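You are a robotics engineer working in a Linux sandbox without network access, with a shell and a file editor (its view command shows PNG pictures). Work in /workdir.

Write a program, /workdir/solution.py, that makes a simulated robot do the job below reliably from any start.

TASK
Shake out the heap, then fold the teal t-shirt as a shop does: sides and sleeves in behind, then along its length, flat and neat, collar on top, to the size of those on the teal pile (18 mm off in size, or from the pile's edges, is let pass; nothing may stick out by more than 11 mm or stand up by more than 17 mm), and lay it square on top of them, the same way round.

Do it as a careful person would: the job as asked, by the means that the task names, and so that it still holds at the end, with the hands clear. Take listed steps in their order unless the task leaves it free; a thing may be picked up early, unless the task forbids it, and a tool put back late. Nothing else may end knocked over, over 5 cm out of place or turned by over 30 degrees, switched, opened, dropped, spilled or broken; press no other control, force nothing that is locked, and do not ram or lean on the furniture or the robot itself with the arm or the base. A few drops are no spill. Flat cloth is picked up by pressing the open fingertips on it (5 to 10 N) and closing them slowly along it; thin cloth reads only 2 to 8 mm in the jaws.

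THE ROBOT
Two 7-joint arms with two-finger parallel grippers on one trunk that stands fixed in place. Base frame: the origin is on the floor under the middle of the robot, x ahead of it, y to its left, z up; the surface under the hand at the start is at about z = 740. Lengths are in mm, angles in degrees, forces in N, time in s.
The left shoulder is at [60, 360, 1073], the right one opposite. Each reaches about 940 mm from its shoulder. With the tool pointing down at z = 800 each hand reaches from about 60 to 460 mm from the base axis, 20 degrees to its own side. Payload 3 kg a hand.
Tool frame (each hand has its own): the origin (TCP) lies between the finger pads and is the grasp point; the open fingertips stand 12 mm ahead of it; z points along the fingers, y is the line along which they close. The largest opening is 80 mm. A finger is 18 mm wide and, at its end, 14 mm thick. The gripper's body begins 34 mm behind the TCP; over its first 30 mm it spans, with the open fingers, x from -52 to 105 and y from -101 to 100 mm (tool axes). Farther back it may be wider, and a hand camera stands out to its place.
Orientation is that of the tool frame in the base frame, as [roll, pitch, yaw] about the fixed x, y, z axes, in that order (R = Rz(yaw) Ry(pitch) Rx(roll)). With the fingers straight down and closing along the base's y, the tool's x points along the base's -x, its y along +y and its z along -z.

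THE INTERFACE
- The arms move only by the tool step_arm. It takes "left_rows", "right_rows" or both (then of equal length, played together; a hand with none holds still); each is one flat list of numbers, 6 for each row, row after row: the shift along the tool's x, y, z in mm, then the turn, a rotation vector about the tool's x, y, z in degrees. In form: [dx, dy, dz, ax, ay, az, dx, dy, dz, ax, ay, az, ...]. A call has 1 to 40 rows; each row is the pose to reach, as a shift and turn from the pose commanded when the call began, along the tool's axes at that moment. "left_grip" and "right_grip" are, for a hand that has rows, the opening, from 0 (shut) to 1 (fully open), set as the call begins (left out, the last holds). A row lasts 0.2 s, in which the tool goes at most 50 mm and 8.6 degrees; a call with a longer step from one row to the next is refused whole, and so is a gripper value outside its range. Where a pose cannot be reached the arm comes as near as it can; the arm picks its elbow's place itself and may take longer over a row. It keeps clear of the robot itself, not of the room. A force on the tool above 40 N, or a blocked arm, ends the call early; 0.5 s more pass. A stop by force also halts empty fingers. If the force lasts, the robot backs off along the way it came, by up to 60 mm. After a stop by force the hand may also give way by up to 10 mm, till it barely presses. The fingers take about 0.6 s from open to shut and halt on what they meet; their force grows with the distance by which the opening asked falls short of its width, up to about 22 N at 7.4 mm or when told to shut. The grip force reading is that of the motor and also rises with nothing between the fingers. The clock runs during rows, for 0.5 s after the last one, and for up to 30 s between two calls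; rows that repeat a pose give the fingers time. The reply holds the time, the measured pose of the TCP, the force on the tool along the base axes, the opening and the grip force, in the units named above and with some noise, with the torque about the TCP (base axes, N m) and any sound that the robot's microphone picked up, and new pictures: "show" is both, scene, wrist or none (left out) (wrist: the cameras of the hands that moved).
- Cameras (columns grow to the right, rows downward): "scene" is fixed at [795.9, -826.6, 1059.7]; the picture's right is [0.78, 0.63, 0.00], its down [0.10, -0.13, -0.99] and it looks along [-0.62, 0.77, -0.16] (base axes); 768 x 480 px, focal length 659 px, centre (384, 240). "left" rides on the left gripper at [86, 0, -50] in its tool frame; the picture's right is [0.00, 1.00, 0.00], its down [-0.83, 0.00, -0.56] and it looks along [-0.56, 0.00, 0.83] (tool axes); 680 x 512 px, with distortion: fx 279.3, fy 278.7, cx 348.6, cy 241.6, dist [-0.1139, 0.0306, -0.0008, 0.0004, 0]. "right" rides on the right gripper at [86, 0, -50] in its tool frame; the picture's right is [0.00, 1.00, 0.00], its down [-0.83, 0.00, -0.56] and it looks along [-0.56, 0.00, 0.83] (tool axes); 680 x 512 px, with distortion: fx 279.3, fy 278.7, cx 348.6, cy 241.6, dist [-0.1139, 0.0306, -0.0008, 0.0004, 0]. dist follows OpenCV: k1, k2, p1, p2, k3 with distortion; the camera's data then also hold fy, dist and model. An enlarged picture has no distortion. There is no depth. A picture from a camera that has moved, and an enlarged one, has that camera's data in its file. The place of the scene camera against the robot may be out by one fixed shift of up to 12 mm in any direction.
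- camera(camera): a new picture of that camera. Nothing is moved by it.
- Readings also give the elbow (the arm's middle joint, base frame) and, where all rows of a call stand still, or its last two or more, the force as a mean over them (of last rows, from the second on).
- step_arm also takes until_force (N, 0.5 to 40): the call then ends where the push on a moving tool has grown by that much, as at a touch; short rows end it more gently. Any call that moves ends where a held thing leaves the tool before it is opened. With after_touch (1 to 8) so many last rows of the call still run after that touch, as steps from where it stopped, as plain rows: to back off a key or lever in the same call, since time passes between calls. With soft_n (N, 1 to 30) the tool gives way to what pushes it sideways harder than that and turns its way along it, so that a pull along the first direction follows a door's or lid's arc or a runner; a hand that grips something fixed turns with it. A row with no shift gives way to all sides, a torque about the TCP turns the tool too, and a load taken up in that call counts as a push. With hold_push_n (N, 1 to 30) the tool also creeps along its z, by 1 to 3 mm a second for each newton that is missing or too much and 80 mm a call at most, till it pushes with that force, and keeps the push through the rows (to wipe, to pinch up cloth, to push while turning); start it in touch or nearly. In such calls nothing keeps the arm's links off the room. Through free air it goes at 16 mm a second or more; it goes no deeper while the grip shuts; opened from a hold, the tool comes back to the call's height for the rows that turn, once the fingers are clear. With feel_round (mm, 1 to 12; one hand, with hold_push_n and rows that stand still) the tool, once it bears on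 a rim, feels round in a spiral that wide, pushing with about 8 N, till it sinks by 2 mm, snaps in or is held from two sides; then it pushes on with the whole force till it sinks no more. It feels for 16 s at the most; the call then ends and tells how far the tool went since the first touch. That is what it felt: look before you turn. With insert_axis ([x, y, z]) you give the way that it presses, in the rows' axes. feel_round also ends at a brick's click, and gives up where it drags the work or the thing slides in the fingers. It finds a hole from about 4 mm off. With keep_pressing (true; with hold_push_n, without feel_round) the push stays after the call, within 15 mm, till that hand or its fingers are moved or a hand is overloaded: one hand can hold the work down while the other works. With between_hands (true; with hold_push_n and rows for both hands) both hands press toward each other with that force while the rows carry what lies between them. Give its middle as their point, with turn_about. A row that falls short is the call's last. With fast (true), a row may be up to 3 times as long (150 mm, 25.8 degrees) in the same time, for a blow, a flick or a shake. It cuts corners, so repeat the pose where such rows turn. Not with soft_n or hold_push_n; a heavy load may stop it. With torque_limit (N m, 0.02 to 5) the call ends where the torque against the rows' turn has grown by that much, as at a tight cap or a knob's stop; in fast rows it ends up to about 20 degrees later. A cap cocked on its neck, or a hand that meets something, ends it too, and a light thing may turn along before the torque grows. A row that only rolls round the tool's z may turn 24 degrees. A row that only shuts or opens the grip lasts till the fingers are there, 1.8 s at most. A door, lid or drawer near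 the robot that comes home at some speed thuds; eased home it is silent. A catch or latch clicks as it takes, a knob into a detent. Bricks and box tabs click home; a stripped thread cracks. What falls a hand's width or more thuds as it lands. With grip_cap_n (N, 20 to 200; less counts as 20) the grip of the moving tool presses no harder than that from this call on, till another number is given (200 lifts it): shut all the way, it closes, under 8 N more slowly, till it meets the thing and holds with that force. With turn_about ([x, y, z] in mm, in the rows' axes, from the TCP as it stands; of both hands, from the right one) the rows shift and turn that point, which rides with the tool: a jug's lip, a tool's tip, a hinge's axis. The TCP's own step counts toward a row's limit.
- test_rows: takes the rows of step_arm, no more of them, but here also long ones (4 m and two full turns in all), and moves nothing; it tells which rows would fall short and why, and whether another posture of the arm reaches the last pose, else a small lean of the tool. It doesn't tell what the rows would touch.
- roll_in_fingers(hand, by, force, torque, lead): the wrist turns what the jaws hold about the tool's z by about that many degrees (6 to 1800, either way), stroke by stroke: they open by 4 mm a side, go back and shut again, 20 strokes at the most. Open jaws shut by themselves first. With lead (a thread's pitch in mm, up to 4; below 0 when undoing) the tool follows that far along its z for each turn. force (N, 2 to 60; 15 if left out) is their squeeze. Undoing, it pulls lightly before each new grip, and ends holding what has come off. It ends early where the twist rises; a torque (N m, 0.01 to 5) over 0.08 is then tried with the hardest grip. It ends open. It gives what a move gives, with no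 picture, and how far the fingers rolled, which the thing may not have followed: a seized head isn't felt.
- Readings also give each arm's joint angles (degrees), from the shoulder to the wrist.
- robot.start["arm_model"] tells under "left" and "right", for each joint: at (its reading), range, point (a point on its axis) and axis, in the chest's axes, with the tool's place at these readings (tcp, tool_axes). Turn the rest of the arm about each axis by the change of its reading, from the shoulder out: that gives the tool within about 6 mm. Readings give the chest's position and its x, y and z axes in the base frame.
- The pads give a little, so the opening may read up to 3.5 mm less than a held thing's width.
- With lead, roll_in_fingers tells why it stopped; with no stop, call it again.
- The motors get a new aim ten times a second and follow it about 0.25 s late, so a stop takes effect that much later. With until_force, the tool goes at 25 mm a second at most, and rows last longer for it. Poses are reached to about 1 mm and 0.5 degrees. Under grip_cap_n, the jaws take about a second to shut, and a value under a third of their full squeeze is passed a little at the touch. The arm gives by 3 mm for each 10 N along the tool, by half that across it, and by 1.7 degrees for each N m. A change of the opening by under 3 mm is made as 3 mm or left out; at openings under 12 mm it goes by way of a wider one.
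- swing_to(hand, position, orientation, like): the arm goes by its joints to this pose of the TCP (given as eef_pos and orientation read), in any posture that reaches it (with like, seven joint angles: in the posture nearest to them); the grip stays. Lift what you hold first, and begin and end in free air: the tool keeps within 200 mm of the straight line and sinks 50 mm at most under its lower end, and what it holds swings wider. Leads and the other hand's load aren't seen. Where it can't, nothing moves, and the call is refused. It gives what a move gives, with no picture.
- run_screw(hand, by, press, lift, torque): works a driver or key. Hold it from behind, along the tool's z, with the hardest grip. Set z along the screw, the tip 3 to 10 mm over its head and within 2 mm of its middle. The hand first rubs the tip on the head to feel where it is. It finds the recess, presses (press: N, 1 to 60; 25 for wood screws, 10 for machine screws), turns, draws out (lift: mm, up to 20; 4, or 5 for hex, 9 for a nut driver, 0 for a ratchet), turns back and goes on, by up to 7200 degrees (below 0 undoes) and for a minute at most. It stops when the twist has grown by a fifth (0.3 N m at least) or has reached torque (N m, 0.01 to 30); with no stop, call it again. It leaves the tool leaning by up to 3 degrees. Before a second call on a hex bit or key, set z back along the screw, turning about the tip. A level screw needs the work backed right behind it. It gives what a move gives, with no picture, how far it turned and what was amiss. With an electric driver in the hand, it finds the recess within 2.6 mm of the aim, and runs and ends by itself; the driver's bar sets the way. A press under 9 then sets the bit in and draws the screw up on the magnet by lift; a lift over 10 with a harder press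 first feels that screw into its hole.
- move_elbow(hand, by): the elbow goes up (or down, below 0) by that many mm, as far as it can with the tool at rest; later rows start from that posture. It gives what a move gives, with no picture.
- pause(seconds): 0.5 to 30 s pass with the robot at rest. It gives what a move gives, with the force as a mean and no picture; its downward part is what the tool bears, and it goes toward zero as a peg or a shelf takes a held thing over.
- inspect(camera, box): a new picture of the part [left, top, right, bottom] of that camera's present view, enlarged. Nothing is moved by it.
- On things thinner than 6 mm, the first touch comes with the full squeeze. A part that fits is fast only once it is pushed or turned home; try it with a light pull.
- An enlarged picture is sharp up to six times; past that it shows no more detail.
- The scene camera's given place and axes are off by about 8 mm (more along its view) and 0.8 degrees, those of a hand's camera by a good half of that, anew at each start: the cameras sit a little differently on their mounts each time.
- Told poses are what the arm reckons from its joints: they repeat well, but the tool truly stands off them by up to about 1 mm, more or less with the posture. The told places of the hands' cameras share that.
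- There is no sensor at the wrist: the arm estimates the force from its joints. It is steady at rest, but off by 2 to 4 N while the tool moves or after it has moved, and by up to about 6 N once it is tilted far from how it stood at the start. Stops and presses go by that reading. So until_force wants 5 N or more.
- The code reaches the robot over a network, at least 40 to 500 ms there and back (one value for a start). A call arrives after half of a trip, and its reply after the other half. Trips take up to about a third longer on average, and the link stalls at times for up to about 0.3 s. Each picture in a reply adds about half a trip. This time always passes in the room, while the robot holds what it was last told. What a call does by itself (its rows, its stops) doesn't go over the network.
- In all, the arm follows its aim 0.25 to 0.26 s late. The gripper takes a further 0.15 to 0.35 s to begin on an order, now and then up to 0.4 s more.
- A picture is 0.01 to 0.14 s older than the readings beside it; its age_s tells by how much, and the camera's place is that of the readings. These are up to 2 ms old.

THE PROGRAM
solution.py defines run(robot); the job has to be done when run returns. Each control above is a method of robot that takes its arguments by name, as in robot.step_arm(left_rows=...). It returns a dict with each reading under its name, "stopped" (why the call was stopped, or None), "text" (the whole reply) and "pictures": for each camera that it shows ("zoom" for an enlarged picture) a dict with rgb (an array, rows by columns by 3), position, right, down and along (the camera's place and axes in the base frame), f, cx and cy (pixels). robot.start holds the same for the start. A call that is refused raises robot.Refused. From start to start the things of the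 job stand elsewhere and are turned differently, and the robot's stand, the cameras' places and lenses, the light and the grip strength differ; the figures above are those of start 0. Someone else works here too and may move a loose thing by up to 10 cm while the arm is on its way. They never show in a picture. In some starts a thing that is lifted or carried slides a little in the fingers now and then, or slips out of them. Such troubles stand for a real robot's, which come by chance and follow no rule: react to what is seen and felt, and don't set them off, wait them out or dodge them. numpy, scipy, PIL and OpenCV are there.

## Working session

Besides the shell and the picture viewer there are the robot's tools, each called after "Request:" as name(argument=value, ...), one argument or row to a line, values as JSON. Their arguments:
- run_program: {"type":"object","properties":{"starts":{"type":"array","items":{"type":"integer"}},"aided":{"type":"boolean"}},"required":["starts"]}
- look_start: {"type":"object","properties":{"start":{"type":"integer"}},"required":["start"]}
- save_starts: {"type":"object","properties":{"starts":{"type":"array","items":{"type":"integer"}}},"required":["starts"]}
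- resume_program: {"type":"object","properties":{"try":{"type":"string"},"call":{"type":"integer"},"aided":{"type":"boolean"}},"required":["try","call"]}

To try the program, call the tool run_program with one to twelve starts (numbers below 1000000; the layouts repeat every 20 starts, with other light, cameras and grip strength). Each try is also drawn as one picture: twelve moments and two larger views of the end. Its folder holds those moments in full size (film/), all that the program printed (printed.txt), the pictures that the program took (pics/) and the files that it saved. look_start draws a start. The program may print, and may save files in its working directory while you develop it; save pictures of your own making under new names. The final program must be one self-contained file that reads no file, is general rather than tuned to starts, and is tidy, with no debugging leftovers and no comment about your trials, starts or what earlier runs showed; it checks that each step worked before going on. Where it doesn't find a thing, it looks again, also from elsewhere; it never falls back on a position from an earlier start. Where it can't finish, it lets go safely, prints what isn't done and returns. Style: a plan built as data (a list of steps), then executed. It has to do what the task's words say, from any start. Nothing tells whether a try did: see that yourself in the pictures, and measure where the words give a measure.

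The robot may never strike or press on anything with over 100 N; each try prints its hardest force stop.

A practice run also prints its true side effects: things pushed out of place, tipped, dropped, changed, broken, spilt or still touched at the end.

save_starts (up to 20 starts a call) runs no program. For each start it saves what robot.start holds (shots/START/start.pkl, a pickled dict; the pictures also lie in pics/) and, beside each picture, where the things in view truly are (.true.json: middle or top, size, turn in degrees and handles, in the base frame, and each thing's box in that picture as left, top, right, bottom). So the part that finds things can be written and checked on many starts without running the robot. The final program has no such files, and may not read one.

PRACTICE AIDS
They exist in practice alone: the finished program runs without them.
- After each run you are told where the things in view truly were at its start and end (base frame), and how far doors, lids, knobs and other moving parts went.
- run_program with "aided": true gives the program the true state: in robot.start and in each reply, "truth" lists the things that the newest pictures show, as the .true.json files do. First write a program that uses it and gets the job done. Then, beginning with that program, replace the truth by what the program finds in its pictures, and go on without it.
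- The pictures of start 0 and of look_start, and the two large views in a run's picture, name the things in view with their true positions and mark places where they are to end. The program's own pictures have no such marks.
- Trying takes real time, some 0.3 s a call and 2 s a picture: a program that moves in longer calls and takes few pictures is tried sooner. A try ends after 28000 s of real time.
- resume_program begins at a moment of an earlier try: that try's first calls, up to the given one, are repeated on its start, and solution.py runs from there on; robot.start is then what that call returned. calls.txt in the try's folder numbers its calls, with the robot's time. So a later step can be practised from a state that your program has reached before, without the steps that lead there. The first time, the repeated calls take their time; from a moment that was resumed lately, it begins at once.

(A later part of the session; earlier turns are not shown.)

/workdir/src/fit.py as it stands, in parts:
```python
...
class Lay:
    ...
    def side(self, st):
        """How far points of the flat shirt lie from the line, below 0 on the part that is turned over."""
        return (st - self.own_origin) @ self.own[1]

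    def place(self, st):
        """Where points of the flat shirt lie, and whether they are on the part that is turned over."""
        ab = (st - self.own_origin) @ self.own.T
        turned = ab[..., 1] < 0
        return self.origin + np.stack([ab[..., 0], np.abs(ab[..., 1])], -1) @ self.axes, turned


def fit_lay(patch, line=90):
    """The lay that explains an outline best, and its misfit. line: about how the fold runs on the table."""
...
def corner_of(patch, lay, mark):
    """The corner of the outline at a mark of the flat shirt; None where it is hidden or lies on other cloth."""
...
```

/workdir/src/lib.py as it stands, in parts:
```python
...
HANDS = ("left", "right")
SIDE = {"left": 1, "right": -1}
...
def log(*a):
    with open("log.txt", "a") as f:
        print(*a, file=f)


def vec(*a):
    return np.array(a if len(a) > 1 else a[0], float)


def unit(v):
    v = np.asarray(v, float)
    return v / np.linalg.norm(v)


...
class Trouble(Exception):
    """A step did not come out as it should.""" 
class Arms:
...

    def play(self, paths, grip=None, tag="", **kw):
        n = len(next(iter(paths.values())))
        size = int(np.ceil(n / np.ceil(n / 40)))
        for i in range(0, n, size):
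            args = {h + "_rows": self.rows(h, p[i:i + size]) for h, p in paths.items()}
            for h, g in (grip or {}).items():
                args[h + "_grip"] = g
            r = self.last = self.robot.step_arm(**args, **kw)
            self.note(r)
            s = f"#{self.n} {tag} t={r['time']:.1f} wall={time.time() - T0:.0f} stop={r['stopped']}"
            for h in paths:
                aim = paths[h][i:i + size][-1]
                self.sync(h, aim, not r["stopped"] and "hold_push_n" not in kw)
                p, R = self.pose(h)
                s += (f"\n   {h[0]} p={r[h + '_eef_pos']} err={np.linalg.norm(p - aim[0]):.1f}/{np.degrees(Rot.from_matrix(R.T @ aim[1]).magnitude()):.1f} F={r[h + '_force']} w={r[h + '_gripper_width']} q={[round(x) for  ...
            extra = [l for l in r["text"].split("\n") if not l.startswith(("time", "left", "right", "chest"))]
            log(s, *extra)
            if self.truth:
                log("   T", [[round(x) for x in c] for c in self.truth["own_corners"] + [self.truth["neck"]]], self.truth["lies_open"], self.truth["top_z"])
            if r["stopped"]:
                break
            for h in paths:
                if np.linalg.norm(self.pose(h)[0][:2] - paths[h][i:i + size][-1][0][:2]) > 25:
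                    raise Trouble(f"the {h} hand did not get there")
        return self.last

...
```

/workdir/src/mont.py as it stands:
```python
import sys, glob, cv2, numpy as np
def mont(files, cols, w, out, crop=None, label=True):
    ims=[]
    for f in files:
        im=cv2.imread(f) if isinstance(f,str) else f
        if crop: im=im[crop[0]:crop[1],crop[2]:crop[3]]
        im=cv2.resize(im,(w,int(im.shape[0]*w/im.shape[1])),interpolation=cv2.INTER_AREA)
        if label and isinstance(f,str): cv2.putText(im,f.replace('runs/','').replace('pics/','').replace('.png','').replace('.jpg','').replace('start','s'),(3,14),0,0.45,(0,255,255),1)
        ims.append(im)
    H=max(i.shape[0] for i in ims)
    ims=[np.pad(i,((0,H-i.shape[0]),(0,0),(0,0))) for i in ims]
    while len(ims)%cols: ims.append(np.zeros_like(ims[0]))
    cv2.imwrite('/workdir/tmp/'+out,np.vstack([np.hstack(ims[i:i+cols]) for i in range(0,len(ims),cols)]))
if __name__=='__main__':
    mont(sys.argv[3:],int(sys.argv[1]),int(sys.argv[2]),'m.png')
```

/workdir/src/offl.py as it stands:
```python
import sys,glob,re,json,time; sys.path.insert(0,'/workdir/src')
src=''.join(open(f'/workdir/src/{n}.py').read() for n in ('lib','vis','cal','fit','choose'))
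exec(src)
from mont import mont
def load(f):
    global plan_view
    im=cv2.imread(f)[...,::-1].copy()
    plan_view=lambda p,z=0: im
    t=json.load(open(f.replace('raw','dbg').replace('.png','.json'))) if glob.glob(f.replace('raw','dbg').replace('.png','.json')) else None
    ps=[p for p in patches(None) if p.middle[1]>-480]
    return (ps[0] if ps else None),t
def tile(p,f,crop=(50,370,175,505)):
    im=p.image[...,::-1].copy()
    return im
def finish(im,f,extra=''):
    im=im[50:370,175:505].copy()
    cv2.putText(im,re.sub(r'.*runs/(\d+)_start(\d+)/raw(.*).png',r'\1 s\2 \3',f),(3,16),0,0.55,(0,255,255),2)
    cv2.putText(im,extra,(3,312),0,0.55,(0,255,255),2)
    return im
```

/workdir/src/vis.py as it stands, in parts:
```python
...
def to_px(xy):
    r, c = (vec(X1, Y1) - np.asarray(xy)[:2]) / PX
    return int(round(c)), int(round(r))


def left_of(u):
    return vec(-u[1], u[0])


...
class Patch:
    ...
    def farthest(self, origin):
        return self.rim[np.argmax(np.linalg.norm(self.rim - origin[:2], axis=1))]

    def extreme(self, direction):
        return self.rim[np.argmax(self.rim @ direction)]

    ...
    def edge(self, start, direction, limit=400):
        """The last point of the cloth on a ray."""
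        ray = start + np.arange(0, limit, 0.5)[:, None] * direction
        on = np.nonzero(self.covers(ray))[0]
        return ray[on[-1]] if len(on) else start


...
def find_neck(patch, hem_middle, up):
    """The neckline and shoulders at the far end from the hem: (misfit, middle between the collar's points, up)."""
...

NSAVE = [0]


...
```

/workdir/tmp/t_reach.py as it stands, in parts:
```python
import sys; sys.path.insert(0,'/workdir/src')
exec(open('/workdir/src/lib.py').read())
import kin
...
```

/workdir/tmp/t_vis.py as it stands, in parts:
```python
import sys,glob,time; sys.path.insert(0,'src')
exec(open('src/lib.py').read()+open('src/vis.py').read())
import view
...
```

View /workdir/tmp/m.png

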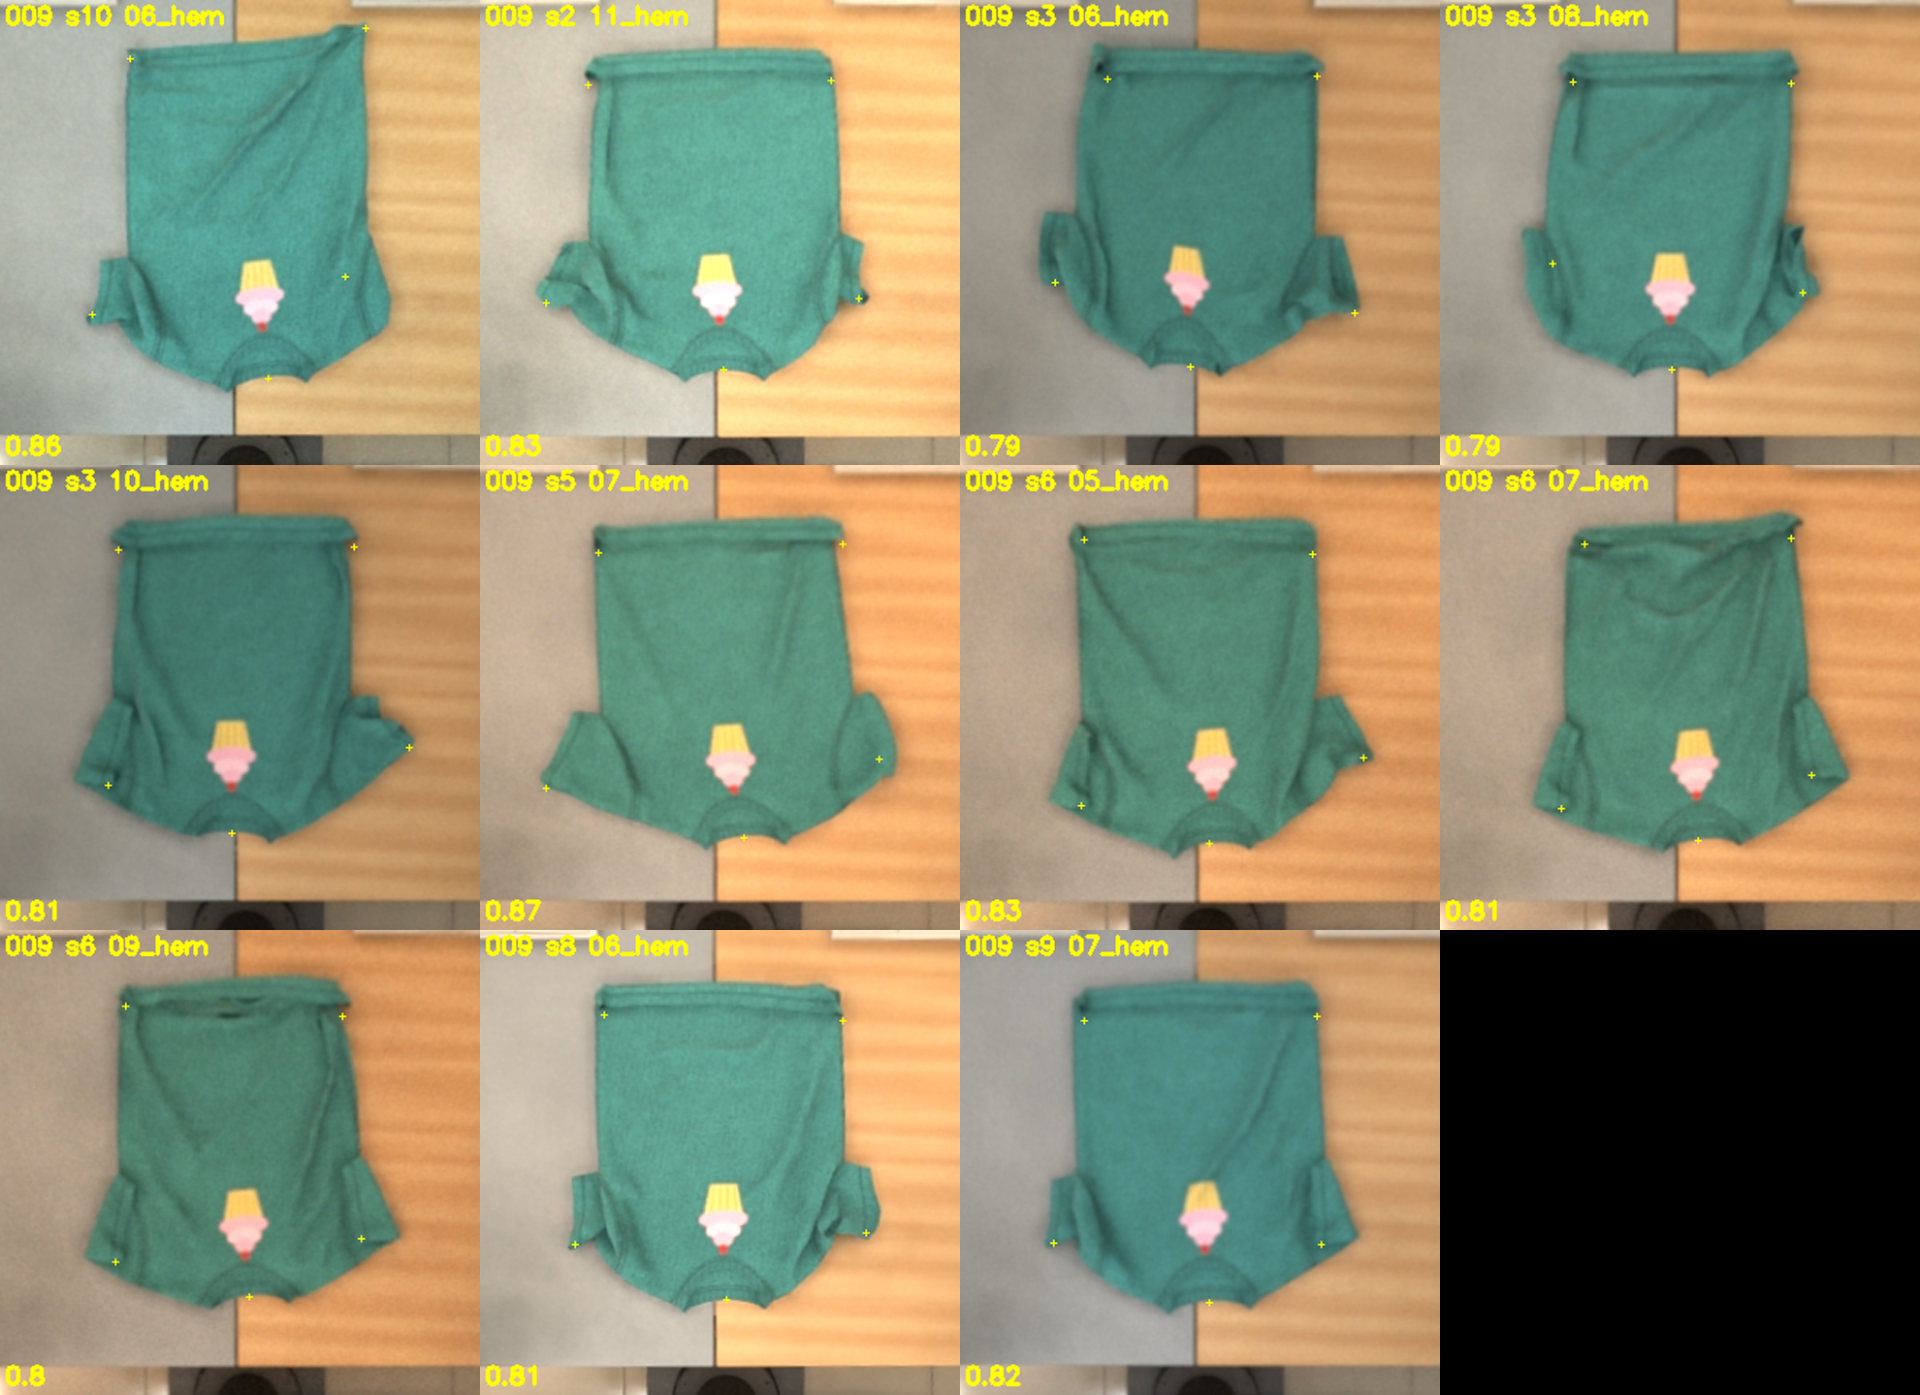

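```bash
cd /workdir && cat src/e7.py; ls runs/010_start10 runs/011_start5; cat runs/010_start10/printed.txt | head; cat > tmp/t_piles.py <<'E'
import json,glob
for k in range(20):
    f=glob.glob(f'/workdir/shots/{k}/pics/000_scene.true.json')
    if not f: continue
    T=json.load(open(f[0]))['things']
    print(k,[(t['centre'],t['yaw']+90) for t in T if t['name'].startswith('folded')])
E
python3 tmp/t_piles.py; python3 - <<'E'
import json
T=json.load(open('/workdir/shots/0/pics/000_scene.true.json'))
for t in T['things']: print(t)
print({k:v for k,v in T.items() if k!='things'})
E
```

```text
def run(robot):
    import os
    log("begin", time.strftime("%H:%M:%S"), os.getcwd(), os.path.exists("/workdir/src"), os.cpu_count(), list(robot.start.keys()))
    A = Arms(robot)
    for k in range(10):
        A.move({"left": ((440, 460 - 20 * (k % 2), 1080), None)}, show="wrist")
    log("end", time.strftime("%H:%M:%S"))
runs/010_start10:
calls.txt
film
film.png
log.txt
pics
printed.txt
solution.py

runs/011_start5:
calls.txt
film
film.png
log.txt
pics
printed.txt
solution.py
0 [([474.0, -704.0, 771.0], -12.0), ([484.0, -707.0, 750.0], -15.0)]
1 [([455.0, -744.0, 771.0], 0.0), ([464.0, -740.0, 750.0], -2.0)]
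2 [([498.0, -617.0, 771.0], 22.0), ([506.0, -607.0, 750.0], 20.0)]
3 [([455.0, -730.0, 771.0], -25.0), ([465.0, -725.0, 750.0], -28.0)]
4 [([529.0, -652.0, 771.0], 18.0), ([538.0, -639.0, 750.0], 15.0)]
5 [([523.0, -676.0, 771.0], 7.0), ([535.0, -666.0, 750.0], 4.0)]
6 [([564.0, -666.0, 771.0], 4.0), ([575.0, -658.0, 750.0], 2.0)]
7 [([489.0, -641.0, 771.0], 0.0), ([498.0, -637.0, 750.0], -3.0)]
8 [([520.0, -689.0, 771.0], -21.0), ([530.0, -686.0, 750.0], -23.0)]
9 []
10 [([480.0, -622.0, 771.0], -9.0), ([489.0, -626.0, 750.0], -11.0)]
11 [([481.0, -679.0, 771.0], -18.0), ([491.0, -678.0, 750.0], -21.0)]
12 [([494.0, -637.0, 771.0], -14.0), ([504.0, -639.0, 750.0], -17.0)]
13 [([451.0, -687.0, 771.0], -10.0), ([460.0, -691.0, 750.0], -13.0)]
14 [([538.0, -676.0, 771.0], -7.0), ([547.0, -679.0, 750.0], -9.0)]
15 [([547.0, -708.0, 771.0], 21.0), ([556.0, -697.0, 750.0], 19.0)]
16 [([550.0, -722.0, 771.0], 28.0), ([556.0, -713.0, 750.0], 25.0)]
17 [([559.0, -667.0, 771.0], 23.0), ([567.0, -657.0, 750.0], 20.0)]
18 [([528.0, -654.0, 771.0], 31.0), ([534.0, -646.0, 750.0], 29.0)]
19 [([574.0, -725.0, 771.0], -11.0), ([584.0, -728.0, 750.0], -13.0)]
{'name': 'teal t-shirt', 'centre': [497.0, -275.0, 775.0], 'corners': [[389.0, -207.0, 744.0], [469.0, -375.0, 746.0], [595.0, -340.0, 750.0], [535.0, -190.0, 750.0]], 'top_z': 868.0, 'own_corners': [[416.0, -270.0, 742.0], [492.0, -252.0, 741.0], [514.0, -373.0, 741.0], [436.0, -202.0, 743.0]], 'lies_open': 0.17, 'neck': [588.0, -328.0, 741.0], 'box': [409, 323, 575, 480]}
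{'name': 'folded teal t-shirt', 'centre': [474.0, -704.0, 771.0], 'size': [215.0, 244.0, 21.0], 'yaw': -102.0, 'tilt': 0, 'foot_top_z': [761.0, 781.0]}
{'name': 'folded teal t-shirt', 'centre': [484.0, -707.0, 750.0], 'size': [215.0, 244.0, 21.0], 'yaw': -105.0, 'tilt': 0, 'foot_top_z': [738.0, 762.0]}
{'time_s': 0.0}
```

```bash
cd /workdir && python3 - <<'E'
import re
s=open('src/lib.py').read()
s=s.replace('def play(self, paths, grip=None, tag="", **kw):','def play(self, paths, grip=None, tag="", may_stop=False, **kw):')
s=s.replace('''            if r["stopped"]:
                break
''','''            if r["stopped"]:
                if may_stop or "until_force" in kw:
                    break
                raise Trouble(r["stopped"])
''')
open('src/lib.py','w').write(s)
s=open('src/vis.py').read()
s=s.replace('''NSAVE = [0]
''','''class Body:
    """The shirt's trunk, as if it lay open with its collar toward the robot."""

    def __init__(self, patch):
        up = vec(-1, 0)
        for _ in range(2):
            across = left_of(up)
            hem = np.median([patch.edge(patch.middle + t * across, -up) @ up for t in range(-120, 121, 20)])
            stations = np.arange(50, 211, 10.0)
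            sides = np.array([[patch.edge((hem + s) * up + (patch.middle @ across) * across, d * across) @ across for d in (1, -1)] for s in stations])
            slope, offset = np.polyfit(stations, sides.mean(1), 1)
            self.hem, up = hem * up + offset * across, unit(up + slope * across)
        widths = sides[:, 0] - sides[:, 1]
        misfit, self.neck, _ = find_neck(patch, self.hem, up)
        self.length = np.linalg.norm(self.neck - self.hem)
        self.up = unit(self.neck - self.hem)
        self.out = {h: -SIDE[h] * left_of(self.up) for h in HANDS}
        self.corners = {h: patch.extreme(self.out[h] - self.up) for h in HANDS}
        self.cuffs = {h: patch.extreme(self.out[h] + 0.2 * self.up) for h in HANDS}
        self.reach = {h: (self.cuffs[h] - self.neck) @ self.out[h] for h in HANDS}
        self.square = 285 < widths.min() and widths.max() < 375 and self.up[0] < -0.9
        self.open = self.square and misfit < 4.5 and 425 < self.length < 515
        self.info = f"w{widths.min():.0f}-{widths.max():.0f} m{misfit:.1f} L{self.length:.0f} r{self.reach['left']:.0f},{self.reach['right']:.0f}"


NSAVE = [0]
''')
open('src/vis.py','w').write(s)
E
cat > src/choose.py <<'E'


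def next_hold(shirt):
    """What to take hold of to open the shirt further: ("hem" | "sleeves" | "hang", points)."""
    lay, misfit = fit_lay(shirt)
    log("   misfit", round(misfit), np.round(lay.x))
    both = lambda name: [MARKS[name] * (1, s) for s in (1, -1)]
    if misfit < 50:
        hems, tips = ([corner_of(shirt, lay, m) for m in both(name)] for name in ("hem", "sleeve"))
        hem_free = all(q is not None for q in hems) and np.linalg.norm(hems[0] - hems[1]) > 270
        if hem_free and max(min(lay.side(m) for m in both(name)) for name in ("hem", "cuff")) > 150:
            return "hem", hems
        for k, mark in enumerate(both("shoulder")):
            if tips[k] is None and abs(lay.side(mark)) < 90:
                tips[k] = shirt.extreme(unit(lay.place(mark)[0] - shirt.middle) + 0.5 * vec(1, 0))
        if all(q is not None for q in tips) and np.linalg.norm(tips[0] - tips[1]) > 250:
            return "sleeves", tips
        if hem_free:
            return "hem", hems
    return "hang", [shirt.farthest(shirt.middle)]
E
cat > tmp/t_body.py <<'E'
exec(open('/workdir/src/offl.py').read())
fs=sys.argv[1:] or sorted(glob.glob('runs/009_start*/raw*_hem.png'))+sorted(glob.glob('runs/009_start*/raw*_sleeves.png'))[::2]
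ims=[]
for f in fs:
    p,t=load(f); b=Body(p)
    im=tile(p,f)
    cv2.line(im,to_px(b.hem),to_px(b.neck),(0,255,0) if b.open else (0,200,255) if b.square else (0,0,255),2)
    for q in list(b.corners.values())+list(b.cuffs.values()): cv2.circle(im,to_px(q),4,(0,255,255),1)
    ims.append(finish(im,f,b.info))
mont(ims,7,270,'m.png')
E
python3 tmp/t_body.py
```

```text
(no output)
```

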